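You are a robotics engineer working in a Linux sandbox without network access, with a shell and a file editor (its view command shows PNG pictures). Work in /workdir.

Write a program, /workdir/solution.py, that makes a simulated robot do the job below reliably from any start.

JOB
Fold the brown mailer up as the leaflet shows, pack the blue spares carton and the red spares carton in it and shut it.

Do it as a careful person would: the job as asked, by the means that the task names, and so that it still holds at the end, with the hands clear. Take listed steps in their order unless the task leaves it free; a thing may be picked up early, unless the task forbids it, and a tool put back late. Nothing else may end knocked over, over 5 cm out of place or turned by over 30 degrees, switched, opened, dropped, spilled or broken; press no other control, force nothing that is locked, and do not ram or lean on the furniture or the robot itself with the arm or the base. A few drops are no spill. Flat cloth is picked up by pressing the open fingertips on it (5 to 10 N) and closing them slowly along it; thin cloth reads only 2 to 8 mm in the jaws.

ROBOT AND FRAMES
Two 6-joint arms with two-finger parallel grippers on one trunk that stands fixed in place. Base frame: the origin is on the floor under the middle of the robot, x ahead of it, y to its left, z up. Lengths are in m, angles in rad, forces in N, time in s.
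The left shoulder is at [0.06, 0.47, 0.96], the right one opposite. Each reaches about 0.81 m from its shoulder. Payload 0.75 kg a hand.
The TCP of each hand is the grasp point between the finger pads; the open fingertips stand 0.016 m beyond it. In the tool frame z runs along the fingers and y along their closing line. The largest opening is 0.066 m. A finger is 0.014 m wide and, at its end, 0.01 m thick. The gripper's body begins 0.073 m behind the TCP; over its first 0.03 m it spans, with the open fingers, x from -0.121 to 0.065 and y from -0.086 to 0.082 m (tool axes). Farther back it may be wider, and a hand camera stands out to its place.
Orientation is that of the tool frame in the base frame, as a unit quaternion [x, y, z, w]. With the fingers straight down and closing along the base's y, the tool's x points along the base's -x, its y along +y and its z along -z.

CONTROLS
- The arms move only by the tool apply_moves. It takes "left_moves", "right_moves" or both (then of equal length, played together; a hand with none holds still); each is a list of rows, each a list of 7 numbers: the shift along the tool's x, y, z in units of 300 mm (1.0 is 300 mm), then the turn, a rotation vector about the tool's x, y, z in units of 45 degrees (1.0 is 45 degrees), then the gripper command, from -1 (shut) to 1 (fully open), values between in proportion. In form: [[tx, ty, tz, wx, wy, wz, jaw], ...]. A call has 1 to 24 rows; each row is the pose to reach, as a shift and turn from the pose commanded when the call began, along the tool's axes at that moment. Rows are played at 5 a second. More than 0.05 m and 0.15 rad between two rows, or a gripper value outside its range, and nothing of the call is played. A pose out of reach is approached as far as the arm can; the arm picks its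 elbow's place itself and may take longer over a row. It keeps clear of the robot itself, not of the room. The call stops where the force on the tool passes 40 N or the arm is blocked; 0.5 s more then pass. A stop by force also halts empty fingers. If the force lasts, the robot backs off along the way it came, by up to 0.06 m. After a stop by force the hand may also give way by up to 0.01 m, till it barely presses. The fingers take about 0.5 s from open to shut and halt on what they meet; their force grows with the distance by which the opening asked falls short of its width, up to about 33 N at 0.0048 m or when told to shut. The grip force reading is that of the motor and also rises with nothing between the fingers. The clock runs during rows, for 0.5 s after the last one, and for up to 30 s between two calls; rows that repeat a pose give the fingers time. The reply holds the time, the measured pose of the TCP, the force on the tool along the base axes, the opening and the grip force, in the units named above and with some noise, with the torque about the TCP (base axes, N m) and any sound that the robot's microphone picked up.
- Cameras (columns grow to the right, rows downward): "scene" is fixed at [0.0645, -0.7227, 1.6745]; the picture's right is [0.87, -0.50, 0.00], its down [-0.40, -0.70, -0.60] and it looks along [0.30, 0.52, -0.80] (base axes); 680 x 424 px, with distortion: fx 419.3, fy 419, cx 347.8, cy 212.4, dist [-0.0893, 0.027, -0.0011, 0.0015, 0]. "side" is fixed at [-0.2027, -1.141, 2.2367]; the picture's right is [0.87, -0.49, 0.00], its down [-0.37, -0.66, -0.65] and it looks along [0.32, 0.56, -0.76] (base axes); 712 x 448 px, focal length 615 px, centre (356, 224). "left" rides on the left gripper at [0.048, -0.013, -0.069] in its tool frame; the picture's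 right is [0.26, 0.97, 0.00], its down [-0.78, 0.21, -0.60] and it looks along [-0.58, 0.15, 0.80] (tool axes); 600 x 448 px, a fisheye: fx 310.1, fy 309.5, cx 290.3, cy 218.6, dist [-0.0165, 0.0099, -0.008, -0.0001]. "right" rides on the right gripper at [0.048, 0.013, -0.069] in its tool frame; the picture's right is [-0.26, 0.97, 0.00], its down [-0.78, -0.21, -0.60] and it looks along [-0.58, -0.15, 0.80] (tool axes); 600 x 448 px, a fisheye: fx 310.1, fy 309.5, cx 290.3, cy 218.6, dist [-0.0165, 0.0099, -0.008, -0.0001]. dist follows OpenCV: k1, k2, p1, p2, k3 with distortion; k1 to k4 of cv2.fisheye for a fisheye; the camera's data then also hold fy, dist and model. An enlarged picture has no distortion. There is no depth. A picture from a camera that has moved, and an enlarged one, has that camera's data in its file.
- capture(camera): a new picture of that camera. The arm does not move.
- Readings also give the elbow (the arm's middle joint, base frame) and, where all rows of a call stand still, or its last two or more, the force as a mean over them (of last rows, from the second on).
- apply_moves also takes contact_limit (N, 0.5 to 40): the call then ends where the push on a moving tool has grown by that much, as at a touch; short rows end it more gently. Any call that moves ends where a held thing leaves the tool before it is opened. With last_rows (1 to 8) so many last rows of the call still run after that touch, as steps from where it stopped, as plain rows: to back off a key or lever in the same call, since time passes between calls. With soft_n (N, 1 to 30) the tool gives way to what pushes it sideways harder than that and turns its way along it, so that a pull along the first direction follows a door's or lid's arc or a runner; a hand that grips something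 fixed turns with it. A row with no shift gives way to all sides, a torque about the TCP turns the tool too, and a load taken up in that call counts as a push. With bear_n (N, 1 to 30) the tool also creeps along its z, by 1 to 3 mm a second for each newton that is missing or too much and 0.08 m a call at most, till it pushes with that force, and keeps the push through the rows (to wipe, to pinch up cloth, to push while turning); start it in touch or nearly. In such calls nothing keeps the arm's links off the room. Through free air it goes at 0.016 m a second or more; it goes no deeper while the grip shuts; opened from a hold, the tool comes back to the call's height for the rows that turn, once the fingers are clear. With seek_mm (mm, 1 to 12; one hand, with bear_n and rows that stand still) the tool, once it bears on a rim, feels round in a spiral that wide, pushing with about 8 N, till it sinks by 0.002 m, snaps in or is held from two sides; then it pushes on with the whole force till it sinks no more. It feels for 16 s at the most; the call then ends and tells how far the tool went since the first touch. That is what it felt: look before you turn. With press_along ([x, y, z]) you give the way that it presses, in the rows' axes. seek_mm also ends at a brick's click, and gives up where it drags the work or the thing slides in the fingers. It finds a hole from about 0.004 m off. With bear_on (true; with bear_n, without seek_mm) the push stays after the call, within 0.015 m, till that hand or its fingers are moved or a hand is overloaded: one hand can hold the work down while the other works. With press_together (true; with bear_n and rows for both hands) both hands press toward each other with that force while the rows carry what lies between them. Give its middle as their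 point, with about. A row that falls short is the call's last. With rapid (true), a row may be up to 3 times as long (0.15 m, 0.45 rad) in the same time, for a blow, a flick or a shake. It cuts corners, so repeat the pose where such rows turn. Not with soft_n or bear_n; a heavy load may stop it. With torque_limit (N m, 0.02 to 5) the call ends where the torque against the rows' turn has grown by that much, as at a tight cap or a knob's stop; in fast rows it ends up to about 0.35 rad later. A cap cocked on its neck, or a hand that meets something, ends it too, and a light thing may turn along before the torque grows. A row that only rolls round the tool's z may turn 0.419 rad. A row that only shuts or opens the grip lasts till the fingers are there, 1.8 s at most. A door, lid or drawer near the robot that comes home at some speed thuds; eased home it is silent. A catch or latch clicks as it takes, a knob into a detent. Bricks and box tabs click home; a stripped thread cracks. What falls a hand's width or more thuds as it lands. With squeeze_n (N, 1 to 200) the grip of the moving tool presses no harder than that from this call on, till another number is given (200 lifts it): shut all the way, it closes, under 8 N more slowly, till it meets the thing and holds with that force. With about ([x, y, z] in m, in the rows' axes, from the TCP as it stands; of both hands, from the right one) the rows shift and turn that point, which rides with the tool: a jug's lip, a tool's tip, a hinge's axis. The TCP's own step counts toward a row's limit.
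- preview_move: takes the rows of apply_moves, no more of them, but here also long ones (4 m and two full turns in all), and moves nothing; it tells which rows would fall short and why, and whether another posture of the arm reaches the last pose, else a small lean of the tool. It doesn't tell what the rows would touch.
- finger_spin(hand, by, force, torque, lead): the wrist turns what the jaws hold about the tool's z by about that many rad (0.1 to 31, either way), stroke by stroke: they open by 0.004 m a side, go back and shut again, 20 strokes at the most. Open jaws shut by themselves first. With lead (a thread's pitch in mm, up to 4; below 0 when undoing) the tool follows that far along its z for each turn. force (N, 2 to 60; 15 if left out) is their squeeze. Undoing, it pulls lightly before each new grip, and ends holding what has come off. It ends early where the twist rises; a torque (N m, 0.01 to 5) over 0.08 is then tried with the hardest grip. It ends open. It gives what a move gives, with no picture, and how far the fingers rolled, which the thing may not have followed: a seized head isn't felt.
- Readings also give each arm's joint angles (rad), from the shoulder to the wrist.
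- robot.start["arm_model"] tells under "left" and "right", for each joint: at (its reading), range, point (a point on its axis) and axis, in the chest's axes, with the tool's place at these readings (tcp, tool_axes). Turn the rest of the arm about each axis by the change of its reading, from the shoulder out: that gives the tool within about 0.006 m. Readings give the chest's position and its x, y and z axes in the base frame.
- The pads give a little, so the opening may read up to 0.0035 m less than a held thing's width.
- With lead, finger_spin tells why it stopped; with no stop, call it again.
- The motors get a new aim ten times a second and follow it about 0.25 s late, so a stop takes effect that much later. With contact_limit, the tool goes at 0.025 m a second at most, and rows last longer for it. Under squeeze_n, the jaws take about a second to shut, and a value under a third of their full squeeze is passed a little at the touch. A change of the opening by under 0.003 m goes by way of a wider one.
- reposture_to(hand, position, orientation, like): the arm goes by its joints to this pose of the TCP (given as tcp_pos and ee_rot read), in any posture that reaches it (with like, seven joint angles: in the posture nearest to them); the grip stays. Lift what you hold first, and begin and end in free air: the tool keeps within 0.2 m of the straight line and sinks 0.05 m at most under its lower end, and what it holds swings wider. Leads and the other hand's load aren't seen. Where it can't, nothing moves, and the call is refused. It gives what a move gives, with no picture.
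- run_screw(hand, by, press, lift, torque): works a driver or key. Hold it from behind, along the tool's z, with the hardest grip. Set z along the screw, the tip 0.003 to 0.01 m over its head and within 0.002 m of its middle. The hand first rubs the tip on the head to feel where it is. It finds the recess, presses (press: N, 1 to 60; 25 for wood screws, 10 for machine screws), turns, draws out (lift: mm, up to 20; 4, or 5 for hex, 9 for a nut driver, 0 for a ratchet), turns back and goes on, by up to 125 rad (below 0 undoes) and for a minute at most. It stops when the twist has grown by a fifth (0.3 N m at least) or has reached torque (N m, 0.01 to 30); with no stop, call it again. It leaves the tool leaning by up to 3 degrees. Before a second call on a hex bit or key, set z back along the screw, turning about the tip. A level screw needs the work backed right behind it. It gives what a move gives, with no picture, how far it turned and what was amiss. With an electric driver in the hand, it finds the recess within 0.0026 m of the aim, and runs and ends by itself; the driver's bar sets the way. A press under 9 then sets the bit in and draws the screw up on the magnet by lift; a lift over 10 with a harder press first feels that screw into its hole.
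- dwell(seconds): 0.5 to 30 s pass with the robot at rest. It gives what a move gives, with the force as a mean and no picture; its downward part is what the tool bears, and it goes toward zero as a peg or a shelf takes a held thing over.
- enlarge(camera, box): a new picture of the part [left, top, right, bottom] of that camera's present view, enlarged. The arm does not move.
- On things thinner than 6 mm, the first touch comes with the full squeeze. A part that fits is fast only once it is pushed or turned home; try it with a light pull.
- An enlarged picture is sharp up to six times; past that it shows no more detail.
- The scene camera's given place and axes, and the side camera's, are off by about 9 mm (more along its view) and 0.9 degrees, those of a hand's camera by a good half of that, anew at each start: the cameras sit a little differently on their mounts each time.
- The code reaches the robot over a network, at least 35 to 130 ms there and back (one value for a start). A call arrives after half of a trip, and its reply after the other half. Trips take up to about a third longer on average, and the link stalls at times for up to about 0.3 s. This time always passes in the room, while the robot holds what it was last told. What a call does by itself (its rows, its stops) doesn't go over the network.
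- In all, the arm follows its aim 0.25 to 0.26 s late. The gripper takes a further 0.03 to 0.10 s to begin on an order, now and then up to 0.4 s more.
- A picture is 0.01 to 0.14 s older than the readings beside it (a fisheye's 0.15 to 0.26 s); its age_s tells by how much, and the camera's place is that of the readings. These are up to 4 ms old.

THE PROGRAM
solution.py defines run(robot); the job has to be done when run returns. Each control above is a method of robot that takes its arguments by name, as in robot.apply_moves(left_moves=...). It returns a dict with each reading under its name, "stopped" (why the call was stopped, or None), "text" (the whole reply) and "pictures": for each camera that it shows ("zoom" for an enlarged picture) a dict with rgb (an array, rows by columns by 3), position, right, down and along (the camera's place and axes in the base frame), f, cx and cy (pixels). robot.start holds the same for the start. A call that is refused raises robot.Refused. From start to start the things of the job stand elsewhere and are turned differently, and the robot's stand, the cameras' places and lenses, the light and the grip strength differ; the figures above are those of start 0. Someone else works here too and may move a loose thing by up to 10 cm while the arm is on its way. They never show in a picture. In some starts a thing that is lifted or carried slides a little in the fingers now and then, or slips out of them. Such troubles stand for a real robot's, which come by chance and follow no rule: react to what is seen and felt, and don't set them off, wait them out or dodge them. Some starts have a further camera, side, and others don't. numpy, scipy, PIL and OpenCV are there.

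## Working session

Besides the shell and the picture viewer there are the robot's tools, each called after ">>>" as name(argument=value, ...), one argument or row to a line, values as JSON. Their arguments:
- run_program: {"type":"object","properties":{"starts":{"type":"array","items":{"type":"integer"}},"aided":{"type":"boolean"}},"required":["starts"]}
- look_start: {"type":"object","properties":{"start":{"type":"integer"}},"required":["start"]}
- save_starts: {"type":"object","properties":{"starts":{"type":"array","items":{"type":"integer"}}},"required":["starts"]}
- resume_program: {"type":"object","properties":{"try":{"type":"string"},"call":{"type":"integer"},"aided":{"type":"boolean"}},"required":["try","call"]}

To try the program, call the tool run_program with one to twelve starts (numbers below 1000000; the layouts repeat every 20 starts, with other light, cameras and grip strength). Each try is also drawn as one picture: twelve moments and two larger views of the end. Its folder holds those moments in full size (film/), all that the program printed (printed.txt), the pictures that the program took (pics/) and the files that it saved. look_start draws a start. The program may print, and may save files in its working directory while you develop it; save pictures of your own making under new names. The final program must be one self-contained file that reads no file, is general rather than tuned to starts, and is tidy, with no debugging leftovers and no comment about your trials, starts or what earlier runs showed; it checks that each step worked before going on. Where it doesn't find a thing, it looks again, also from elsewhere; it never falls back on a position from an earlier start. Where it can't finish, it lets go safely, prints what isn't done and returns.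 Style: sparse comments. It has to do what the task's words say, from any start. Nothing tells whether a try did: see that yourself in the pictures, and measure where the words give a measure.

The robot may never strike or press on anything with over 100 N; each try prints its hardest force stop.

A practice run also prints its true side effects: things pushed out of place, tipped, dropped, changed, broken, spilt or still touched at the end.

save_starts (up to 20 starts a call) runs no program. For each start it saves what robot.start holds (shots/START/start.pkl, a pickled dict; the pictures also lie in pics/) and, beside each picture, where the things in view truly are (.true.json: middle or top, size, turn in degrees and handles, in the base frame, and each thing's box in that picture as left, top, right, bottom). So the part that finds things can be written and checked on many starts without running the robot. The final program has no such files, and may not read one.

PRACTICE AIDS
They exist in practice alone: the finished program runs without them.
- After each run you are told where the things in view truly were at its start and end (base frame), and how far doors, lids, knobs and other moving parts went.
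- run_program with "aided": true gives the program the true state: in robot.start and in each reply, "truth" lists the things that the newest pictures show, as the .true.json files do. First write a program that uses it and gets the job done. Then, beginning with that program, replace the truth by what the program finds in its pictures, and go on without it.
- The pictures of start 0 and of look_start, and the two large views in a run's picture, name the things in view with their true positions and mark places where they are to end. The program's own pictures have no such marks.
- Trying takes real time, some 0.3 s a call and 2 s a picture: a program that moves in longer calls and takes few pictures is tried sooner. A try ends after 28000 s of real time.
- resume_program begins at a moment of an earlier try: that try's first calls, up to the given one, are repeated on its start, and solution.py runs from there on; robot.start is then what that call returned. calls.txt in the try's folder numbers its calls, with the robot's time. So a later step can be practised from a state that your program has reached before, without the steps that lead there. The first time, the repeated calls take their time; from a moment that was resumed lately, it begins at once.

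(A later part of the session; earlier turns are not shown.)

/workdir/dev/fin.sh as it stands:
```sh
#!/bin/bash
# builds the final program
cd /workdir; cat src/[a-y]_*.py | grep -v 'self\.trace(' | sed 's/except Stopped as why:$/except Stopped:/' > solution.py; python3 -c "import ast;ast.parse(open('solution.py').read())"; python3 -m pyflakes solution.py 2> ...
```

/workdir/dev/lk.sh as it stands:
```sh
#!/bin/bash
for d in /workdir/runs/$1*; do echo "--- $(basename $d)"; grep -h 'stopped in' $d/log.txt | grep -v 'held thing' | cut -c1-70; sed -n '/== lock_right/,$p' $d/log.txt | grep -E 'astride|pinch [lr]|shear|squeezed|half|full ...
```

>>> run_program(
  starts=[841,847,637,654,655,657,659,663],
  aided=true,
)

```text
start 841: the program ran to its end; ended at 970 s after 416 calls; force stops 0; side effects: none; picture: runs/082_start841/film.png
truly, at the start (base frame, m): brown mailer middle [0.385, 0.196, 0.741], turned -85.0 degrees; blue spares carton middle [0.545, -0.174, 0.748], turned -113.0 degrees; brown mailer inside top [0.389, 0.196, 0.743], turned -85.0 degrees; red spares carton middle [0.545, -0.029, 0.748], turned 107.0 degrees; brown mailer front wall middle [0.305, 0.188, 0.741], turned to 0.0 degrees (shut 90.0, open 0.0); brown mailer left front ear middle [0.295, 0.3, 0.741], turned to -0.0 degrees (shut 90.0, open 0.0); brown mailer left outer wall middle [0.373, 0.318, 0.741], turned to -0.0 degrees (shut 90.0, open 0.0); brown mailer left wall top middle [0.37, 0.35, 0.741], turned to -0.0 degrees (shut 90.0, open 0.0); brown mailer back wall middle [0.465, 0.204, 0.741], turned to -0.0 degrees (shut 90.0, open 0.0); brown mailer left back ear middle [0.453, 0.315, 0.741], turned to 0.0 degrees (shut 90.0, open 0.0);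 brown mailer left inner wall middle [0.367, 0.381, 0.741], turned to -0.0 degrees (shut 90.0, open 0.0); brown mailer right front ear middle [0.317, 0.076, 0.741], turned to -0.0 degrees (shut 90.0, open 0.0); brown mailer right outer wall middle [0.397, 0.074, 0.741], turned to -0.0 degrees (shut 90.0, open 0.0); brown mailer right back ear middle [0.474, 0.091, 0.741], turned to 0.0 degrees (shut 90.0, open 0.0); brown mailer right wall top middle [0.4, 0.042, 0.741], turned to -0.0 degrees (shut 90.0, open 0.0); brown mailer lid middle [0.544, 0.211, 0.741], turned to -0.0 degrees (shut 90.0, open 0.0)
truly, at the end (base frame, m): brown mailer middle [0.371, 0.077, 0.741], turned -90.0 degrees; blue spares carton middle [0.36, 0.109, 0.751], turned -180.0 degrees; brown mailer inside top [0.375, 0.077, 0.743], turned -90.0 degrees; red spares carton middle [0.361, 0.043, 0.751], turned 0.0 degrees; brown mailer left wall top middle [0.371, 0.167, 0.8], turned to 82.3 degrees (shut 90.0, open 0.0); brown mailer right wall top middle [0.372, -0.014, 0.8], turned to 80.8 degrees (shut 90.0, open 0.0); brown mailer left outer wall middle [0.371, 0.17, 0.771], turned to 89.6 degrees (shut 90.0, open 0.0); brown mailer right outer wall middle [0.372, -0.017, 0.771], turned to 89.6 degrees (shut 90.0, open 0.0); brown mailer left front ear middle [0.341, 0.166, 0.769], turned to 89.5 degrees (shut 90.0, open 0.0); brown mailer left inner wall middle [0.371, 0.163, 0.772], turned to 96.9 degrees (shut 90.0, open 0.0); brown mailer right front ear middle [0.342, -0.014, 0.769], turned to 89.4 degrees (shut 90.0, open 0.0); brown mailer right inner wall middle [0.372, -0.01, 0.772], turned to 98.4 degrees (shut 90.0, open 0.0); brown mailer left lid wing middle [0.372, 0.155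, 0.776], turned to 100.0 degrees (shut 90.0, open 0.0); brown mailer right lid wing middle [0.373, -0.001, 0.777], turned to 103.3 degrees (shut 90.0, open 0.0); brown mailer left back ear middle [0.399, 0.167, 0.769], turned to 89.5 degrees (shut 90.0, open 0.0); brown mailer right back ear middle [0.4, -0.013, 0.769], turned to 89.5 degrees (shut 90.0, open 0.0)
truly, parts that move: brown mailer front wall turns from 90 (shut) to 0 (open) degrees: 0 at the start, 0 to 147 on the way, 89.2 at the end; brown mailer left front ear turns from 90 (shut) to 0 (open) degrees: -0 at the start, -28 to 168.5 on the way, 89.5 at the end; brown mailer left outer wall turns from 90 (shut) to 0 (open) degrees: -0 at the start, -0.1 to 90.6 on the way, 89.6 at the end; brown mailer left wall top turns from 90 (shut) to 0 (open) degrees: -0 at the start, -1.5 to 83.8 on the way, 82.3 at the end; brown mailer back wall turns from 90 (shut) to 0 (open) degrees: -0 at the start, -0 to 144.6 on the way, 91.2 at the end; brown mailer left back ear turns from 90 (shut) to 0 (open) degrees: 0 at the start, -18.5 to 167.5 on the way, 89.5 at the end; brown mailer left inner wall turns from 90 (shut) to 0 (open) degrees: -0 at the start, -1.2 to 107.4 on the way, 96.9 at the end; brown mailer right front ear turns from 90 (shut) to 0 (open) degrees: -0 at the start, -28 to 169.7 on the way, 89.4 at the end

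start 847: the program ran to its end; ended at 965 s after 416 calls; force stops 0; side effects: none; picture: runs/082_start847/film.png
truly, at the start (base frame, m): brown mailer middle [0.308, 0.064, 0.741], turned -84.0 degrees; blue spares carton middle [0.46, -0.127, 0.748], turned 41.0 degrees; brown mailer inside top [0.312, 0.064, 0.743], turned -84.0 degrees; red spares carton middle [0.559, -0.122, 0.748], turned -5.0 degrees; brown mailer left back ear middle [0.375, 0.184, 0.741], turned to 0.0 degrees (shut 90.0, open 0.0); brown mailer left lid wing middle [0.456, 0.183, 0.741], turned to 0.0 degrees (shut 90.0, open 0.0); brown mailer left outer wall middle [0.295, 0.186, 0.741], turned to -0.0 degrees (shut 90.0, open 0.0); brown mailer left wall top middle [0.292, 0.218, 0.741], turned to -0.0 degrees (shut 90.0, open 0.0); brown mailer back wall middle [0.388, 0.072, 0.741], turned to -0.0 degrees (shut 90.0, open 0.0); brown mailer left inner wall middle [0.289, 0.249, 0.741], turned to -0.0 degrees (shut 90.0, open 0.0); brown mailer lid middle [0.467, 0.081, 0.741], turned to -0.0 degrees (shut 90.0, open 0.0); brown mailer left front ear middle [0.218, 0.167, 0.741], turned to -0.0 degrees (shut 90.0, open 0.0); brown mailer right inner wall middle [0.327, -0.121, 0.741], turned to -0.0 degrees (shut 90.0, open 0.0); brown mailer tuck flap middle [0.541, 0.088, 0.741], turned to -0.0 degrees (shut 90.0, open 0.0); brown mailer front wall middle [0.228, 0.055, 0.741], turned to -0.0 degrees (shut 90.0, open 0.0); brown mailer right wall top middle [0.324, -0.09, 0.741], turned to -0.0 degrees (shut 90.0, open 0.0)
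truly, at the end (base frame, m): brown mailer middle [0.358, 0.022, 0.741], turned -97.0 degrees; blue spares carton middle [0.353, 0.056, 0.751], turned -7.0 degrees; brown mailer inside top [0.362, 0.021, 0.743], turned -97.0 degrees; red spares carton middle [0.346, -0.012, 0.751], turned -7.0 degrees; brown mailer left wall top middle [0.369, 0.111, 0.8], turned to 80.9 degrees (shut 90.0, open 0.0); brown mailer right wall top middle [0.347, -0.068, 0.8], turned to 81.8 degrees (shut 90.0, open 0.0); brown mailer left outer wall middle [0.37, 0.114, 0.771], turned to 89.6 degrees (shut 90.0, open 0.0); brown mailer right outer wall middle [0.347, -0.071, 0.771], turned to 89.6 degrees (shut 90.0, open 0.0); brown mailer left front ear middle [0.34, 0.115, 0.769], turned to 89.4 degrees (shut 90.0, open 0.0); brown mailer right front ear middle [0.318, -0.064, 0.769], turned to 89.5 degrees (shut 90.0, open 0.0); brown mailer left inner wall middle [0.369, 0.107, 0.772], turned to 98.3 degrees (shut 90.0, open 0.0); brown mailer right inner wall middle [0.348, -0.064, 0.772], turned to 97.4 degrees (shut 90.0, open 0.0); brown mailer left lid wing middle [0.369, 0.099, 0.776], turned to 99.9 degrees (shut 90.0, open 0.0); brown mailer right lid wing middle [0.35, -0.055, 0.777], turned to 103.3 degrees (shut 90.0, open 0.0); brown mailer left back ear middle [0.397, 0.108, 0.769], turned to 89.5 degrees (shut 90.0, open 0.0); brown mailer right back ear middle [0.375, -0.071, 0.769], turned to 89.5 degrees (shut 90.0, open 0.0)
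truly, parts that move: brown mailer left back ear turns from 90 (shut) to 0 (open) degrees: 0 at the start, -16.8 to 166.8 on the way, 89.5 at the end; brown mailer left lid wing turns from 90 (shut) to 0 (open) degrees: 0 at the start, 0 to 172 on the way, 99.9 at the end; brown mailer left outer wall turns from 90 (shut) to 0 (open) degrees: -0 at the start, -0 to 90.6 on the way, 89.6 at the end; brown mailer left wall top turns from 90 (shut) to 0 (open) degrees: -0 at the start, -0.5 to 88.7 on the way, 80.9 at the end; brown mailer back wall turns from 90 (shut) to 0 (open) degrees: -0 at the start, -0 to 143.9 on the way, 91.3 at the end; brown mailer left inner wall turns from 90 (shut) to 0 (open) degrees: -0 at the start, -0 to 102.7 on the way, 98.3 at the end; brown mailer lid turns from 90 (shut) to 0 (open) degrees: -0 at the start, -1.8 to 91.4 on the way, 91.4 at the end; brown mailer left front ear turns from 90 (shut) to 0 (open) degrees: -0 at the start, -37.3 to 166.6 on the way, 89.4 at the end

start 637: the program ran to its end; ended at 1092 s after 476 calls; force stops 0; side effects: none; picture: runs/082_start637/film.png
truly, at the start (base frame, m): brown mailer middle [0.37, 0.008, 0.741], turned 47.0 degrees; blue spares carton middle [0.591, -0.102, 0.748], turned -75.0 degrees; brown mailer inside top [0.368, 0.011, 0.743], turned 47.0 degrees; red spares carton middle [0.666, -0.18, 0.748], turned 34.0 degrees; fifth rib middle [0.459, -0.373, 0.762], turned 0.0 degrees; third rib middle [0.491, -0.369, 0.762], turned 0.0 degrees; seventh rib middle [0.523, -0.377, 0.762], turned 0.0 degrees; first rib middle [0.555, -0.365, 0.762], turned 0.0 degrees; brown mailer left front ear middle [0.352, -0.128, 0.741], turned to -0.0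 degrees (shut 90.0, open 0.0); fourth rib middle [0.587, -0.371, 0.762], turned 0.0 degrees; rib holder middle [0.555, -0.38, 0.749], turned 0.0 degrees; sixth rib middle [0.619, -0.375, 0.762], turned 0.0 degrees; brown mailer front wall middle [0.429, -0.047, 0.741], turned to 0.0 degrees (shut 90.0, open 0.0); brown mailer back wall middle [0.311, 0.063, 0.741], turned to -0.0 degrees (shut 90.0, open 0.0); brown mailer lid middle [0.254, 0.117, 0.741], turned to -0.0 degrees (shut 90.0, open 0.0); second rib middle [0.651, -0.367, 0.762], turned 0.0 degrees
truly, at the end (base frame, m): brown mailer middle [0.371, 0.051, 0.741], turned -88.0 degrees; blue spares carton middle [0.36, 0.084, 0.751], turned -178.0 degrees; brown mailer inside top [0.375, 0.051, 0.743], turned -88.0 degrees; red spares carton middle [0.366, 0.017, 0.751], turned 2.0 degrees; brown mailer right wall top middle [0.373, -0.039, 0.8], turned to 81.0 degrees (shut 90.0, open 0.0); brown mailer left wall top middle [0.368, 0.141, 0.8], turned to 80.0 degrees (shut 90.0, open 0.0); brown mailer right outer wall middle [0.373, -0.042, 0.771], turned to 89.6 degrees (shut 90.0, open 0.0); brown mailer left outer wall middle [0.368, 0.145, 0.771], turned to 89.6 degrees (shut 90.0, open 0.0); brown mailer right front ear middle [0.344, -0.04, 0.769], turned to 89.5 degrees (shut 90.0, open 0.0); brown mailer left front ear middle [0.339, 0.141, 0.769], turned to 89.4 degrees (shut 90.0, open 0.0); brown mailer right inner wall middle [0.373, -0.035, 0.772], turned to 98.2 degrees (shut 90.0, open 0.0); brown mailer left inner wall middle [0.369, 0.138, 0.772], turned to 99.1 degrees (shut 90.0, open 0.0); brown mailer left lid wing middle [0.37, 0.13, 0.776], turned to 99.8 degrees (shut 90.0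, open 0.0); brown mailer right lid wing middle [0.374, -0.026, 0.777], turned to 103.3 degrees (shut 90.0, open 0.0); brown mailer right back ear middle [0.402, -0.038, 0.769], turned to 89.5 degrees (shut 90.0, open 0.0); brown mailer left back ear middle [0.397, 0.142, 0.769], turned to 89.5 degrees (shut 90.0, open 0.0)
truly, parts that move: brown mailer left front ear turns from 90 (shut) to 0 (open) degrees: -0 at the start, -30.1 to 167.3 on the way, 89.4 at the end; brown mailer front wall turns from 90 (shut) to 0 (open) degrees: 0 at the start, 0 to 147.5 on the way, 89.2 at the end; brown mailer back wall turns from 90 (shut) to 0 (open) degrees: -0 at the start, -0 to 146.2 on the way, 91.2 at the end; brown mailer lid turns from 90 (shut) to 0 (open) degrees: -0 at the start, -0.1 to 91.5 on the way, 91.5 at the end; brown mailer right lid wing turns from 90 (shut) to 0 (open) degrees: 0 at the start, 0 to 172 on the way, 103.3 at the end; brown mailer right back ear turns from 90 (shut) to 0 (open) degrees: 0 at the start, -23 to 163.3 on the way, 89.5 at the end; brown mailer tuck flap turns from 90 (shut) to 0 (open) degrees: -0 at the start, -0.1 to 116.2 on the way, 88 at the end; brown mailer left outer wall turns from 90 (shut) to 0 (open) degrees: -0 at the start, -0 to 90.7 on the way, 89.6 at the end

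start 654: the program ran to its end; ended at 1108 s after 492 calls; force stops 1, the hardest at 40 N; side effects: none; picture: runs/082_start654/film.png
truly, at the start (base frame, m): brown mailer middle [0.394, 0.075, 0.741], turned 57.0 degrees; blue spares carton middle [0.564, -0.021, 0.748], turned 117.0 degrees; brown mailer inside top [0.39, 0.077, 0.743], turned 57.0 degrees; red spares carton middle [0.545, -0.152, 0.748], turned 12.0 degrees; brown mailer left front ear middle [0.399, -0.063, 0.741], turned to -0.0 degrees (shut 90.0, open 0.0); brown mailer left inner wall middle [0.292, -0.081, 0.741], turned to 0.0 degrees (shut 90.0, open 0.0); brown mailer left wall top middle [0.309, -0.055, 0.741], turned to -0.0 degrees (shut 90.0, open 0.0); brown mailer left outer wall middle [0.327, -0.028, 0.741], turned to -0.0 degrees (shut 90.0, open 0.0); brown mailer front wall middle [0.461, 0.031, 0.741], turned to 0.0 degrees (shut 90.0, open 0.0); brown mailer back wall middle [0.326, 0.119, 0.741], turned to -0.0 degrees (shut 90.0, open 0.0); brown mailer lid middle [0.26, 0.162, 0.741], turned to -0.0 degrees (shut 90.0, open 0.0); brown mailer left back ear middle [0.266, 0.024, 0.741], turned to 0.0 degrees (shut 90.0, open 0.0); brown mailer right lid wing middle [0.316, 0.248, 0.741], turned to 0.0 degrees (shut 90.0, open 0.0); brown mailer right back ear middle [0.389, 0.212, 0.741], turned to 0.0 degrees (shut 90.0, open 0.0); brown mailer tuck flap middle [0.197, 0.203, 0.741], turned to -0.0 degrees (shut 90.0, open 0.0); fifth rib middle [0.459, -0.373, 0.762], turned 0.0 degrees
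truly, at the end (base frame, m): brown mailer middle [0.345, 0.02, 0.741], turned -108.0 degrees; blue spares carton middle [0.327, -0.012, 0.751], turned -17.0 degrees; brown mailer inside top [0.349, 0.019, 0.743], turned -108.0 degrees; red spares carton middle [0.344, 0.055, 0.751], turned -18.0 degrees; brown mailer right wall top middle [0.317, -0.065, 0.8], turned to 79.1 degrees (shut 90.0, open 0.0); brown mailer left wall top middle [0.374, 0.106, 0.8], turned to 79.3 degrees (shut 90.0, open 0.0); brown mailer right outer wall middle [0.316, -0.069, 0.771], turned to 89.6 degrees (shut 90.0, open 0.0); brown mailer right inner wall middle [0.319, -0.062, 0.773], turned to 100.0 degrees (shut 90.0, open 0.0); brown mailer right lid wing middle [0.322, -0.053, 0.777], turned to 103.3 degrees (shut 90.0, open 0.0); brown mailer right front ear middle [0.289, -0.056, 0.769], turned to 89.5 degrees (shut 90.0, open 0.0); brown mailer left outer wall middle [0.375, 0.109, 0.771], turned to 89.6 degrees (shut 90.0, open 0.0); brown mailer left front ear middle [0.346, 0.115, 0.769], turned to 89.5 degrees (shut 90.0, open 0.0); brown mailer left inner wall middle [0.372, 0.102, 0.773], turned to 99.9 degrees (shut 90.0, open 0.0); brown mailer left lid wing middle [0.371, 0.094, 0.776], turned to 99.8 degrees (shut 90.0, open 0.0); brown mailer left back ear middle [0.4, 0.097, 0.769], turned to 89.5 degrees (shut 90.0, open 0.0); brown mailer lid middle [0.346, 0.02, 0.797], turned to 91.3 degrees (shut 90.0, open 0.0)
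truly, parts that move: brown mailer left front ear turns from 90 (shut) to 0 (open) degrees: -0 at the start, -27.9 to 167.6 on the way, 89.5 at the end; brown mailer left inner wall turns from 90 (shut) to 0 (open) degrees: 0 at the start, 0 to 108 on the way, 99.9 at the end; brown mailer left wall top turns from 90 (shut) to 0 (open) degrees: -0 at the start, -0.4 to 88.3 on the way, 79.3 at the end; brown mailer left outer wall turns from 90 (shut) to 0 (open) degrees: -0 at the start, -0 to 90.7 on the way, 89.6 at the end; brown mailer front wall turns from 90 (shut) to 0 (open) degrees: 0 at the start, -0.1 to 146.9 on the way, 89.1 at the end; brown mailer back wall turns from 90 (shut) to 0 (open) degrees: -0 at the start, -0.1 to 144 on the way, 91.3 at the end; brown mailer lid turns from 90 (shut) to 0 (open) degrees: -0 at the start, -0.2 to 91.4 on the way, 91.3 at the end; brown mailer left back ear turns from 90 (shut) to 0 (open) degrees: 0 at the start, -17.1 to 164.6 on the way, 89.5 at the end

start 655: the program ran to its end; ended at 989 s after 443 calls; force stops 0; side effects: none; picture: runs/082_start655/film.png
truly, at the start (base frame, m): brown mailer middle [0.354, 0.132, 0.741], turned -119.0 degrees; blue spares carton middle [0.46, -0.1, 0.748], turned -68.0 degrees; brown mailer inside top [0.357, 0.13, 0.743], turned -119.0 degrees; red spares carton middle [0.611, -0.092, 0.748], turned -158.0 degrees; brown mailer left outer wall middle [0.412, 0.24, 0.741], turned to -0.0 degrees (shut 90.0, open 0.0); brown mailer left wall top middle [0.428, 0.268, 0.741], turned to -0.0 degrees (shut 90.0, open 0.0); brown mailer left front ear middle [0.338, 0.269, 0.741], turned to -0.0 degrees (shut 90.0, open 0.0); brown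 mailer left inner wall middle [0.443, 0.296, 0.741], turned to -0.0 degrees (shut 90.0, open 0.0); brown mailer left back ear middle [0.477, 0.193, 0.741], turned to 0.0 degrees (shut 90.0, open 0.0); wing jig middle [0.539, -0.57, 0.763], turned -90.0 degrees; brown mailer front wall middle [0.283, 0.171, 0.741], turned to 0.0 degrees (shut 90.0, open 0.0); brown mailer back wall middle [0.424, 0.093, 0.741], turned to -0.0 degrees (shut 90.0, open 0.0); brown mailer left lid wing middle [0.543, 0.146, 0.741], turned to 0.0 degrees (shut 90.0, open 0.0); brown mailer lid middle [0.494, 0.056, 0.741], turned to -0.0 degrees (shut 90.0, open 0.0); brown mailer right outer wall middle [0.295, 0.025, 0.741], turned to -0.0 degrees (shut 90.0, open 0.0); brown mailer right front ear middle [0.23, 0.071, 0.741], turned to -0.0 degrees (shut 90.0, open 0.0)
truly, at the end (base frame, m): brown mailer middle [0.362, 0.078, 0.741], turned -93.0 degrees; blue spares carton middle [0.352, 0.112, 0.751], turned 178.0 degrees; brown mailer inside top [0.366, 0.077, 0.743], turned -93.0 degrees; red spares carton middle [0.351, 0.043, 0.751], turned 179.0 degrees; brown mailer left wall top middle [0.366, 0.168, 0.8], turned to 82.8 degrees (shut 90.0, open 0.0); brown mailer right wall top middle [0.357, -0.012, 0.8], turned to 83.7 degrees (shut 90.0, open 0.0); brown mailer left outer wall middle [0.366, 0.171, 0.771], turned to 89.6 degrees (shut 90.0, open 0.0); brown mailer left front ear middle [0.337, 0.169, 0.769], turned to 89.4 degrees (shut 90.0, open 0.0); brown mailer right outer wall middle [0.357, -0.016, 0.771], turned to 89.6 degrees (shut 90.0, open 0.0); brown mailer left inner wall middle [0.366, 0.164, 0.772], turned to 96.4 degrees (shut 90.0, open 0.0); brown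 mailer right front ear middle [0.328, -0.011, 0.769], turned to 89.5 degrees (shut 90.0, open 0.0); brown mailer left lid wing middle [0.366, 0.156, 0.776], turned to 99.7 degrees (shut 90.0, open 0.0); brown mailer right inner wall middle [0.357, -0.009, 0.772], turned to 95.6 degrees (shut 90.0, open 0.0); brown mailer right lid wing middle [0.359, 0.001, 0.777], turned to 103.3 degrees (shut 90.0, open 0.0); brown mailer left back ear middle [0.394, 0.166, 0.769], turned to 89.5 degrees (shut 90.0, open 0.0); brown mailer right back ear middle [0.385, -0.014, 0.769], turned to 89.5 degrees (shut 90.0, open 0.0)
truly, parts that move: brown mailer left outer wall turns from 90 (shut) to 0 (open) degrees: -0 at the start, -0 to 90.7 on the way, 89.6 at the end; brown mailer left wall top turns from 90 (shut) to 0 (open) degrees: -0 at the start, -0.5 to 89.6 on the way, 82.8 at the end; brown mailer left front ear turns from 90 (shut) to 0 (open) degrees: -0 at the start, -33 to 169 on the way, 89.4 at the end; brown mailer left inner wall turns from 90 (shut) to 0 (open) degrees: -0 at the start, -0 to 108.6 on the way, 96.4 at the end; brown mailer left back ear turns from 90 (shut) to 0 (open) degrees: 0 at the start, -18.5 to 169.7 on the way, 89.5 at the end; brown mailer front wall turns from 90 (shut) to 0 (open) degrees: 0 at the start, 0 to 148.1 on the way, 89.1 at the end; brown mailer back wall turns from 90 (shut) to 0 (open) degrees: -0 at the start, -0 to 144.5 on the way, 91.3 at the end; brown mailer left lid wing turns from 90 (shut) to 0 (open) degrees: 0 at the start, 0 to 172 on the way, 99.7 at the end

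start 657: the program ran to its end; ended at 1091 s after 473 calls; force stops 0; side effects: none; picture: runs/082_start657/film.png
truly, at the start (base frame, m): brown mailer middle [0.37, 0.008, 0.741], turned 47.0 degrees; blue spares carton middle [0.591, -0.102, 0.748], turned -75.0 degrees; brown mailer inside top [0.368, 0.011, 0.743], turned 47.0 degrees; red spares carton middle [0.666, -0.18, 0.748], turned 34.0 degrees; brown mailer left front ear middle [0.352, -0.128, 0.741], turned to -0.0 degrees (shut 90.0, open 0.0); brown mailer back wall middle [0.311, 0.063, 0.741], turned to -0.0 degrees (shut 90.0, open 0.0); brown mailer right back ear middle [0.389, 0.144, 0.741], turned to 0.0 degrees (shut 90.0, open 0.0); brown mailer lid middle [0.254, 0.117, 0.741], turned to -0.0 degrees (shut 90.0, open 0.0); brown mailer left wall top middle [0.265, -0.105, 0.741], turned to -0.0 degrees (shut 90.0, open 0.0); brown mailer left inner wall middle [0.243, -0.128, 0.741], turned to 0.0 degrees (shut 90.0, open 0.0); brown mailer right lid wing middle [0.324, 0.192, 0.741], turned to 0.0 degrees (shut 90.0, open 0.0); brown mailer left outer wall middle [0.287, -0.082, 0.741], turned to -0.0 degrees (shut 90.0, open 0.0); brown mailer right outer wall middle [0.454, 0.098, 0.741], turned to -0.0 degrees (shut 90.0, open 0.0); brown mailer right wall top middle [0.476, 0.121, 0.741], turned to -0.0 degrees (shut 90.0, open 0.0); fifth rib middle [0.459, -0.373, 0.762], turned 0.0 degrees; brown mailer front wall middle [0.429, -0.047, 0.741], turned to 0.0 degrees (shut 90.0, open 0.0)
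truly, at the end (base frame, m): brown mailer middle [0.366, 0.061, 0.741], turned -90.0 degrees; blue spares carton middle [0.358, 0.094, 0.751], turned 179.0 degrees; brown mailer inside top [0.37, 0.061, 0.743], turned -90.0 degrees; red spares carton middle [0.358, 0.029, 0.751], turned -4.0 degrees; brown mailer right wall top middle [0.366, -0.029, 0.8], turned to 79.7 degrees (shut 90.0, open 0.0); brown mailer left wall top middle [0.366, 0.151, 0.8], turned to 81.6 degrees (shut 90.0, open 0.0); brown mailer right outer wall middle [0.366, -0.033, 0.771], turned to 89.6 degrees (shut 90.0, open 0.0); brown mailer left outer wall middle [0.366, 0.154, 0.771], turned to 89.6 degrees (shut 90.0, open 0.0); brown mailer right front ear middle [0.337, -0.029, 0.769], turned to 89.5 degrees (shut 90.0, open 0.0); brown mailer left front ear middle [0.336, 0.151, 0.769], turned to 89.4 degrees (shut 90.0, open 0.0); brown mailer right inner wall middle [0.366, -0.026, 0.773], turned to 99.4 degrees (shut 90.0, open 0.0); brown mailer left inner wall middle [0.366, 0.147, 0.772], turned to 97.6 degrees (shut 90.0, open 0.0); brown mailer left lid wing middle [0.367, 0.139, 0.776], turned to 100.4 degrees (shut 90.0, open 0.0); brown mailer right lid wing middle [0.367, -0.016, 0.777], turned to 103.3 degrees (shut 90.0, open 0.0); brown mailer right back ear middle [0.395, -0.029, 0.769], turned to 89.5 degrees (shut 90.0, open 0.0); brown mailer left back ear middle [0.394, 0.151, 0.769], turned to 89.5 degrees (shut 90.0, open 0.0)
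truly, parts that move: brown mailer left front ear turns from 90 (shut) to 0 (open) degrees: -0 at the start, -33.5 to 168.1 on the way, 89.4 at the end; brown mailer back wall turns from 90 (shut) to 0 (open) degrees: -0 at the start, -0.1 to 145.1 on the way, 91.3 at the end; brown mailer right back ear turns from 90 (shut) to 0 (open) degrees: 0 at the start, -19.8 to 161 on the way, 89.5 at the end; brown mailer lid turns from 90 (shut) to 0 (open) degrees: -0 at the start, -0.1 to 91.4 on the way, 91.4 at the end; brown mailer left wall top turns from 90 (shut) to 0 (open) degrees: -0 at the start, -0.4 to 91.3 on the way, 81.6 at the end; brown mailer left inner wall turns from 90 (shut) to 0 (open) degrees: 0 at the start, -0.1 to 104.7 on the way, 97.6 at the end; brown mailer right lid wing turns from 90 (shut) to 0 (open) degrees: 0 at the start, 0 to 172 on the way, 103.3 at the end; brown mailer left outer wall turns from 90 (shut) to 0 (open) degrees: -0 at the start, -0 to 90.7 on the way, 89.6 at the end

start 659: the program ran to its end; ended at 908 s after 408 calls; force stops 0; side effects: none; picture: runs/082_start659/film.png
truly, at the start (base frame, m): brown mailer middle [0.351, 0.015, 0.741], turned -65.0 degrees; blue spares carton middle [0.625, -0.107, 0.748], turned 157.0 degrees; brown mailer inside top [0.354, 0.017, 0.743], turned -65.0 degrees; red spares carton middle [0.524, -0.144, 0.748], turned -38.0 degrees; brown mailer left back ear middle [0.376, 0.15, 0.741], turned to 0.0 degrees (shut 90.0, open 0.0); brown mailer left lid wing middle [0.453, 0.175, 0.741], turned to 0.0 degrees (shut 90.0, open 0.0); brown mailer left outer wall middle [0.3, 0.126, 0.741], turned to -0.0 degrees (shut 90.0, open 0.0); brown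 mailer left wall top middle [0.286, 0.156, 0.741], turned to -0.0 degrees (shut 90.0, open 0.0); brown mailer left inner wall middle [0.273, 0.184, 0.741], turned to -0.0 degrees (shut 90.0, open 0.0); brown mailer back wall middle [0.424, 0.049, 0.741], turned to -0.0 degrees (shut 90.0, open 0.0); brown mailer lid middle [0.496, 0.082, 0.741], turned to -0.0 degrees (shut 90.0, open 0.0); brown mailer left front ear middle [0.232, 0.084, 0.741], turned to -0.0 degrees (shut 90.0, open 0.0); brown mailer tuck flap middle [0.564, 0.113, 0.741], turned to -0.0 degrees (shut 90.0, open 0.0); brown mailer front wall middle [0.278, -0.019, 0.741], turned to 0.0 degrees (shut 90.0, open 0.0); brown mailer right front ear middle [0.326, -0.12, 0.741], turned to -0.0 degrees (shut 90.0, open 0.0); brown mailer right back ear middle [0.47, -0.054, 0.741], turned to 0.0 degrees (shut 90.0, open 0.0)
truly, at the end (base frame, m): brown mailer middle [0.368, 0.042, 0.741], turned -88.0 degrees; blue spares carton middle [0.36, 0.008, 0.751], turned -178.0 degrees; brown mailer inside top [0.372, 0.043, 0.743], turned -88.0 degrees; red spares carton middle [0.355, 0.077, 0.751], turned 1.0 degrees; brown mailer right wall top middle [0.371, -0.048, 0.8], turned to 79.4 degrees (shut 90.0, open 0.0); brown mailer left wall top middle [0.364, 0.133, 0.8], turned to 80.0 degrees (shut 90.0, open 0.0); brown mailer right outer wall middle [0.371, -0.051, 0.771], turned to 89.6 degrees (shut 90.0, open 0.0); brown mailer left outer wall middle [0.364, 0.136, 0.771], turned to 89.6 degrees (shut 90.0, open 0.0); brown mailer right front ear middle [0.342, -0.049, 0.77], turned to 89.6 degrees (shut 90.0, open 0.0); brown mailer right inner wall middle [0.371, -0.044, 0.773], turned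 to 99.7 degrees (shut 90.0, open 0.0); brown mailer left front ear middle [0.335, 0.131, 0.77], turned to 89.6 degrees (shut 90.0, open 0.0); brown mailer left inner wall middle [0.364, 0.129, 0.773], turned to 99.2 degrees (shut 90.0, open 0.0); brown mailer right lid wing middle [0.372, -0.035, 0.777], turned to 103.3 degrees (shut 90.0, open 0.0); brown mailer left lid wing middle [0.366, 0.121, 0.776], turned to 99.9 degrees (shut 90.0, open 0.0); brown mailer right back ear middle [0.4, -0.047, 0.769], turned to 89.5 degrees (shut 90.0, open 0.0); brown mailer left back ear middle [0.392, 0.134, 0.769], turned to 89.5 degrees (shut 90.0, open 0.0)
truly, parts that move: brown mailer left back ear turns from 90 (shut) to 0 (open) degrees: 0 at the start, -16.7 to 163.3 on the way, 89.5 at the end; brown mailer left lid wing turns from 90 (shut) to 0 (open) degrees: 0 at the start, 0 to 172 on the way, 99.9 at the end; brown mailer left outer wall turns from 90 (shut) to 0 (open) degrees: -0 at the start, -0 to 90.6 on the way, 89.6 at the end; brown mailer left wall top turns from 90 (shut) to 0 (open) degrees: -0 at the start, -1.1 to 88.3 on the way, 80 at the end; brown mailer left inner wall turns from 90 (shut) to 0 (open) degrees: -0 at the start, -0.8 to 106.2 on the way, 99.2 at the end; brown mailer back wall turns from 90 (shut) to 0 (open) degrees: -0 at the start, -0 to 143.8 on the way, 91.3 at the end; brown mailer lid turns from 90 (shut) to 0 (open) degrees: -0 at the start, -0 to 91.4 on the way, 91.4 at the end; brown mailer left front ear turns from 90 (shut) to 0 (open) degrees: -0 at the start, -28.4 to 166.7 on the way, 89.6 at the end

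start 663: the program ran to its end; ended at 1020 s after 455 calls; force stops 1, the hardest at 40 N; side effects: none; picture: runs/082_start663/film.png
truly, at the start (base frame, m): brown mailer middle [0.448, 0.164, 0.741], turned -71.0 degrees; blue spares carton middle [0.406, -0.142, 0.748], turned -35.0 degrees; brown mailer inside top [0.452, 0.166, 0.743], turned -71.0 degrees; red spares carton middle [0.627, -0.076, 0.748], turned 154.0 degrees; brown mailer left outer wall middle [0.407, 0.28, 0.741], turned to -0.0 degrees (shut 90.0, open 0.0); brown mailer left wall top middle [0.397, 0.31, 0.741], turned to -0.0 degrees (shut 90.0, open 0.0); brown mailer left front ear middle [0.336, 0.244, 0.741], turned to -0.0 degrees (shut 90.0, open 0.0); brown mailer left back ear middle [0.485, 0.296, 0.741], turned to 0.0 degrees (shut 90.0, open 0.0); brown mailer left inner wall middle [0.386, 0.34, 0.741], turned to -0.0 degrees (shut 90.0, open 0.0); brown mailer front wall middle [0.372, 0.138, 0.741], turned to 0.0 degrees (shut 90.0, open 0.0); brown mailer back wall middle [0.524, 0.191, 0.741], turned to -0.0 degrees (shut 90.0, open 0.0); brown mailer left lid wing middle [0.564, 0.314, 0.741], turned to 0.0 degrees (shut 90.0, open 0.0); brown mailer lid middle [0.598, 0.217, 0.741], turned to -0.0 degrees (shut 90.0, open 0.0); folded orange t-shirt middle [0.384, 0.495, 0.771], turned -89.0 degrees; brown mailer right front ear middle [0.41, 0.032, 0.741], turned to -0.0 degrees (shut 90.0, open 0.0); brown mailer right outer wall middle [0.488, 0.049, 0.741], turned to -0.0 degrees (shut 90.0, open 0.0)
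truly, at the end (base frame, m): brown mailer middle [0.371, 0.076, 0.741], turned -88.0 degrees; blue spares carton middle [0.359, 0.108, 0.751], turned 3.0 degrees; brown mailer inside top [0.375, 0.076, 0.743], turned -88.0 degrees; red spares carton middle [0.36, 0.04, 0.751], turned -177.0 degrees; brown mailer left wall top middle [0.367, 0.166, 0.8], turned to 80.7 degrees (shut 90.0, open 0.0); brown mailer right wall top middle [0.375, -0.014, 0.8], turned to 75.8 degrees (shut 90.0, open 0.0); brown mailer left outer wall middle [0.367, 0.169, 0.771], turned to 89.6 degrees (shut 90.0, open 0.0); brown mailer left front ear middle [0.338, 0.165, 0.769], turned to 89.4 degrees (shut 90.0, open 0.0); brown mailer left inner wall middle [0.368, 0.162, 0.772], turned to 98.5 degrees (shut 90.0, open 0.0); brown mailer right outer wall middle [0.375, -0.018, 0.771], turned to 89.7 degrees (shut 90.0, open 0.0); brown mailer left lid wing middle [0.369, 0.154, 0.776], turned to 100.0 degrees (shut 90.0, open 0.0); brown mailer right front ear middle [0.345, -0.015, 0.769], turned to 89.5 degrees (shut 90.0, open 0.0); brown mailer right inner wall middle [0.375, -0.011, 0.773], turned to 103.3 degrees (shut 90.0, open 0.0); brown mailer right lid wing middle [0.375, -0.001, 0.777], turned to 103.3 degrees (shut 90.0, open 0.0); brown mailer left back ear middle [0.396, 0.167, 0.769], turned to 89.5 degrees (shut 90.0, open 0.0); brown mailer right back ear middle [0.403, -0.013, 0.769], turned to 89.5 degrees (shut 90.0, open 0.0)
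truly, parts that move: brown mailer left outer wall turns from 90 (shut) to 0 (open) degrees: -0 at the start, -0 to 90.6 on the way, 89.6 at the end; brown mailer left wall top turns from 90 (shut) to 0 (open) degrees: -0 at the start, -0.4 to 83.8 on the way, 80.7 at the end; brown mailer left front ear turns from 90 (shut) to 0 (open) degrees: -0 at the start, -28.6 to 166.6 on the way, 89.4 at the end; brown mailer left back ear turns from 90 (shut) to 0 (open) degrees: 0 at the start, -15 to 166.4 on the way, 89.5 at the end; brown mailer left inner wall turns from 90 (shut) to 0 (open) degrees: -0 at the start, -0 to 101.9 on the way, 98.5 at the end; brown mailer front wall turns from 90 (shut) to 0 (open) degrees: 0 at the start, 0 to 147.1 on the way, 89.1 at the end; brown mailer back wall turns from 90 (shut) to 0 (open) degrees: -0 at the start, -0 to 143.4 on the way, 91.3 at the end; brown mailer left lid wing turns from 90 (shut) to 0 (open) degrees: 0 at the start, 0 to 172 on the way, 100 at the end
```

```bash
cd /workdir; for d in runs/082_*; do echo "$d $(grep -c BAD $d/log.txt) BAD; $(grep -E 'DONE|FAILED' $d/log.txt); pinches $(awk '/^ > pinch_side/{if(n)printf n" "; n=0} / pinch [lr] /{n++} END{print n}' $d/log.txt)"; done; for r in 082_start654 082_start663; do grep -B5 -A8 'passed its limit' runs/$r/log.txt | grep -v '^   c0' | cut -c1-190; echo; done; grep -A60 '== shut' runs/082_start654/log.txt | grep -v FORCE | cut -c1-170 | head -40
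```

```text
runs/082_start637 0 BAD; DONE t 1091.1 calls 476; pinches 2 2
runs/082_start654 0 BAD; DONE t 1108.0 calls 492; pinches 2 2
runs/082_start655 0 BAD; DONE t 988.7 calls 443; pinches 1 2
runs/082_start657 0 BAD; DONE t 1090.1 calls 473; pinches 2 1
runs/082_start659 0 BAD; DONE t 908.1 calls 408; pinches 2 2
runs/082_start663 0 BAD; DONE t 1019.4 calls 455; pinches 4 1
runs/082_start841 0 BAD; DONE t 969.2 calls 416; pinches 3 3
runs/082_start847 0 BAD; DONE t 964.2 calls 416; pinches 1 1
 > lift_front
      FORCE 132 l 28.86 [-1.2, 2.8, 28.7] asked 22.0
      FORCE 133 l 27.94 [-6.4, 5.2, 26.7] asked 22.0
      FORCE 134 l 28.24 [-6.0, 5.7, 27.0] asked 22.0
   w044 touch r [-117.1, -43.6, 0.7] e [0.8, -0.6, 0.2] w 0.0 g 26.2 B=24  | box err 2 4 0.7 tilt 0
   TEXT 135 stopped in row 14 (left hand): the force on the tool passed its limit at 40 N (the readings are from after the stop); the commanded pose is now the measured one
   w045 STOPPED a move was cut short l [32.1, -1.3, 4.8] e [0.3, -1.5, -3.0] w 0.2 g 0.3 B=23 F=12  | box err 7 2 1.7 tilt 0
   detour right [301.7, 46.8, 771.9]
## o046 145 OK 0.96 at [384, 126, 23] moved [5, -2, 2]  err 2 4 0 B=21 F=13 Lid=3
 > lift_front
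   w046 touch r [-116.5, -45.8, 3.0] e [3.2, -2.8, -0.2] w 0.0 g 25.4 B=23 F=12  | box err 2 4 0.2 tilt 0
   w047 stroke r [-84.4, -46.1, 43.6] e [-0.6, -3.1, -2.3] w 0.0 g 26.0 B=23 F=66  | box err 2 4 0.2 tilt 0
## o048 155 OK 0.97 at [385, 126, 23] moved [0, 0, 0]  err 1 4 0 B=21 F=29 Lid=3
 > fold_front 146 8

      FORCE 106 l 24.57 [-0.3, 1.8, 24.5] asked 22.0
## o028 108 OK 0.99 at [381, 132, 21] moved [2, 0, 1]  err 4 -3 -1 B=23 F=27 Lid=3
 > fold_front 146 8
      FORCE 110 l 24.73 [-1.1, 2.3, 24.6] asked 22.0
   w028 touch r [-68.1, -70.4, 11.3] e [1.2, -3.7, -3.6] w 66.2 g 0.1 B=24 F=28  | box err 4 -3 -0.6 tilt 0
   TEXT 112 stopped in row 4 (left hand): the force on the tool passed its limit at 40 N (the readings are from after the stop); the commanded pose is now the measured one
   w029 STOPPED a move was cut short l [32.6, -1.5, 4.6] e [2.9, -1.6, -3.2] w 0.2 g 0.0 B=24 F=30  | box err 8 -3 0.4 tilt 0
   detour right [341.9, 42.1, 754.3]
## o030 122 OK 0.99 at [384, 131, 21] moved [3, 0, 0]  err 5 -2 0 B=22 F=28 T=3
 > fold_front 146 8
   w030 touch r [-67.5, -73.1, 13.5] e [1.7, -6.5, -1.6] w 66.3 g 0.1 B=24 F=30  | box err 5 -2 0.2 tilt 0
      FORCE 126 r 31.07 [-17.3, -23.2, 11.3] asked 5.29
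      FORCE 127 r 24.46 [-12.7, -17.9, 10.8] asked 5.29
   w031 stroke r [-1.3, -71.1, 28.9] e [2.3, -10.6, -2.3] w 26.6 g 3.5 B=23 F=147 lFE=-29 rFE=-29  | box err 6 -1 1.2 tilt 0

== shut
## o119 437 OK 0.71 at [376, 57, 7] moved [1, 1, 0]  err 3 4 1 B=92 lW=101
## o120 441 OK 0.69 at [377, 58, 7] moved [1, 1, -1]  err 2 3 1 B=88 Lid=7(0) T=-3 lW=99
 > fold_wing -1
   w121 wing r [48.6, -80.0, 115.2] e [4.9, -5.9, 0.1] w 49.5 g 0.0 B=91 F=88 Lid=3 lFE=90 lI=100 lO=90 lTp=79 rBE=90 rI=100 rO=90 rTp=79 rW=108  | box err 2 3 1.2 tilt 0
   w122 wing flat r [46.2, -61.9, 117.7] e [2.4, -7.9, -3.5] w 5.1 g 33.0 F=88 Lid=6 lFE=90 lI=100 lO=90 lTp=79 rBE=90 rI=100 rO=90 rTp=79 rW=172  | box err 3 4 1.2 tilt 
## o123 452 OK 0.82 at [375, 64, 6] moved [-2, 6, 0]  err 3 5 1 B=92 Lid=35 lW=102 rW=172
 > tuck_in 1 118
   w124 tuck l [7.8, -30.0, 128.1] e [0.6, 1.8, 2.7] w 60.6 g 3.0 B=91 F=88 Lid=35 T=110 lTp=79 lW=100 rBE=90 rFE=89 rI=100 rO=90 rTp=79 rW=172  | box err 7 9 -1.4 tilt 0
    holder r [18.5, -58.5, 106.0] e [5.4, -4.5, -2.7] w 4.2 g 33.2 B=91 F=88 Lid=35 T=110 lTp=79 lW=100 rBE=90 rFE=89 rI=100 rO=90 rTp=79 rW=172  | box err 7 9 -1.4 tilt 
   w125 in l [-10.5, -26.9, 84.7] e [1.2, 0.8, 0.0] w 60.6 g 2.8 B=91 F=88 Lid=65 T=116 lTp=79 lW=100 rBE=90 rFE=89 rI=100 rO=90 rTp=79 rW=172  | box err 8 9 -3.4 tilt 0
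    holder r [-0.8, -57.3, 81.6] e [5.1, -3.3, -2.7] w 4.6 g 33.6 B=91 F=88 Lid=65 T=116 lTp=79 lW=100 rBE=90 rFE=89 rI=100 rO=90 rTp=79 rW=172  | box err 8 9 -3.4 tilt 0
## o126 463 OK 0.75 at [380, 69, 3] moved [5, 5, -4]  err 3 4 0 B=92 Lid=66 T=101 lW=105(100) rW=172
 > shut_lid 1
   w127 free l [-14.5, 3.7, 91.1] e [-0.7, -0.4, -1.6] w 0.0 g 23.9 B=91 F=82 Lid=63 T=98 lBE=90 lFE=90 lI=100 lO=90 lTp=79 lW=100 rTp=79 rW=103  | box err -30 -49 -22.5 
   w128 down l [-27.1, 6.0, 58.8] e [2.9, 2.1, -2.4] w 0.0 g 23.9 B=91 F=82 Lid=91 T=88 lBE=90 lFE=90 lI=100 lO=90 lTp=79 lW=100 rTp=79 rW=103  | box err -34 -49 -20.5 ti
## o129 476 OK 0.68 at [343, 17, -19] moved [-37, -52, -21]  err 3 3 1 B=91 Lid=90 T=86 lW=105 rW=101
CHECKPOINT square_front call 476 t 1052.3
== square_front
## o130 480 OK 0.65 at [343, 18, -18] moved [0, 1, 0]  err 3 2 0 B=85(91) F=88(82) Lid=92 T=86 lW=105(99) rW=101
 > push_front -1
   w131 square r [-62.3, -26.5, 44.1] e [0.8, -1.0, -1.5] w 0.3 g 22.6 B=91 F=89 Lid=91 T=88 lBE=90 lFE=90 lI=100 lO=90 lTp=79 lW=100 rFE=90 rW=103  | box err 3 2 0.2 til
## o132 492 OK 0.78 at [343, 16, -19] moved [1, -2, 0]  err 2 4 1 B=93 Lid=81 T=90 lW=105(99) rW=101
DONE t 1108.0 calls 492
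```

```bash
cd /workdir; for d in runs/07[1-6]_* runs/082_*; do [ -f $d/log.txt ] && grep -E ' free l ' $d/log.txt | sed -E 's/.*box err ([-0-9. ]+).*/\1/' | tr '\n' ';'; done; echo; dev/lk.sh 082 | grep -A12 '663' | cut -c1-150 | head -14;  grep -E 'FORCE' runs/082_*/log.txt | awk '{for(i=4;i<=NF;i++) if(($i=="l"||$i=="r") && $(i+1)>32) print $1,$3,$i,$(i+1),$NF}' | head -40
```

```text
-6 -7 -1.3 ;-6 -42 0.1 ;2 -7 -1.8 ;-3 -17 -0.7 ;-6 -4 -0.2 ;-1 -37 -0.2 ;-9 1 -0.3 ;-4 -7 -1.5 ;-6 -30 -1.4 ;1 -2 -1.3 ;-7 -2 -1.2 ;0 -8 -2.1 ;-6 -21 -0.5 ;1 -0 -0.8 ;-2 -5 -2.8 ;-7 -0 0.2 ;-2 -19 -2.1 ;-30 -49 -22.5 ;-11 4 -2.6 ;-0 -13 -1.9 ;-3 -36 1.2 ;3 -4 -0.5 ;1 -0 -0.4 ;-16 -54 -10.9 ;
--- 082_start663
   TEXT 112 stopped in row 4 (left hand): the force on the tool passed
astride r [-15.2, -81.6, 21.1] w 21.0 g 10.0 B=84 rI=77 rTp=86  |  0 -0 -0.0 tilt 0
pinch r [-16.0, -92.0, 9.3] w 10.6 g 2.3 B=83 rI=109 rTp=70  |  -1 -4 -0.0 tilt 0
pinch r [-16.9, -94.2, 4.9] w 11.0 g 3.8 B=82 rI=110 rTp=69  |  1 -7 -0.0 tilt 0
pinch r [-14.3, -97.6, 5.3] w 22.4 g 0.0 B=81 rI=110 rTp=70  |  7 -4 -1.0 tilt 0
   CLICK
pinch r [-15.1, -90.6, 38.8] w 12.5 g 0.2 B=82 rI=104 rTp=75  |  9 -4 -0.0 tilt 0
astride l [-15.7, 84.6, 22.6] w 19.0 g 7.5 B=83 lI=82 lTp=84 rI=104 rTp=75  |  -1 -3 -0.7 tilt 0
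   CLICK
pinch l [-16.3, 91.8, 8.8] w 10.9 g 0.5 B=83 lI=98 lTp=81 rI=104 rTp=75  |  -1 -0 -0.7 tilt 0
## o099 395 OK 0.70 at [373, 59, 7] moved [2, -2, -1]  err 4 -2 -0 TILT1 B=91 rI=98(103) rTp=82(75)
--- 082_start841
runs/082_start847/log.txt: 59 r 32.41 20.0
runs/082_start847/log.txt: 63 r 32.1 20.0
```

```bash
cd /workdir; cp -r src src_ctx15b; dev/fin.sh; grep -n "trace\|open(\|pickle\|truth\|print(" solution.py; awk '{print length}' solution.py | sort -n | tail -3; grep -n '#' solution.py | grep -v -- '-----' | cut -c1-160; cp solution.py final_083.py
```

```text
2027 solution.py
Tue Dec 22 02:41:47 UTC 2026
2022:            print('Given up: %s. Not done: %s.' % (why, ', '.join(words for words, _ in steps[k:])))
2027:    print('The mailer is folded, packed and shut.')
148
149
170
125:# A joint at rest lies off its command by a sag and by friction, both growing with the weight it bears.
131:# In mm from the fingertips: boxes round the rail, wrist and cameras; a finger's half width and thickness by stretches.
136:# The robot's own bench lies behind and below these.
139:# Where the fingertips are to go, the jaw command (None keeps it), mm a row, and the force to exert there.
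140:# With no step the arm goes by its joints.
1595:# Where both arms reach best for each stage of the work.
1988:            # A lid that no hand leads stays down only if its tuck is in.
```

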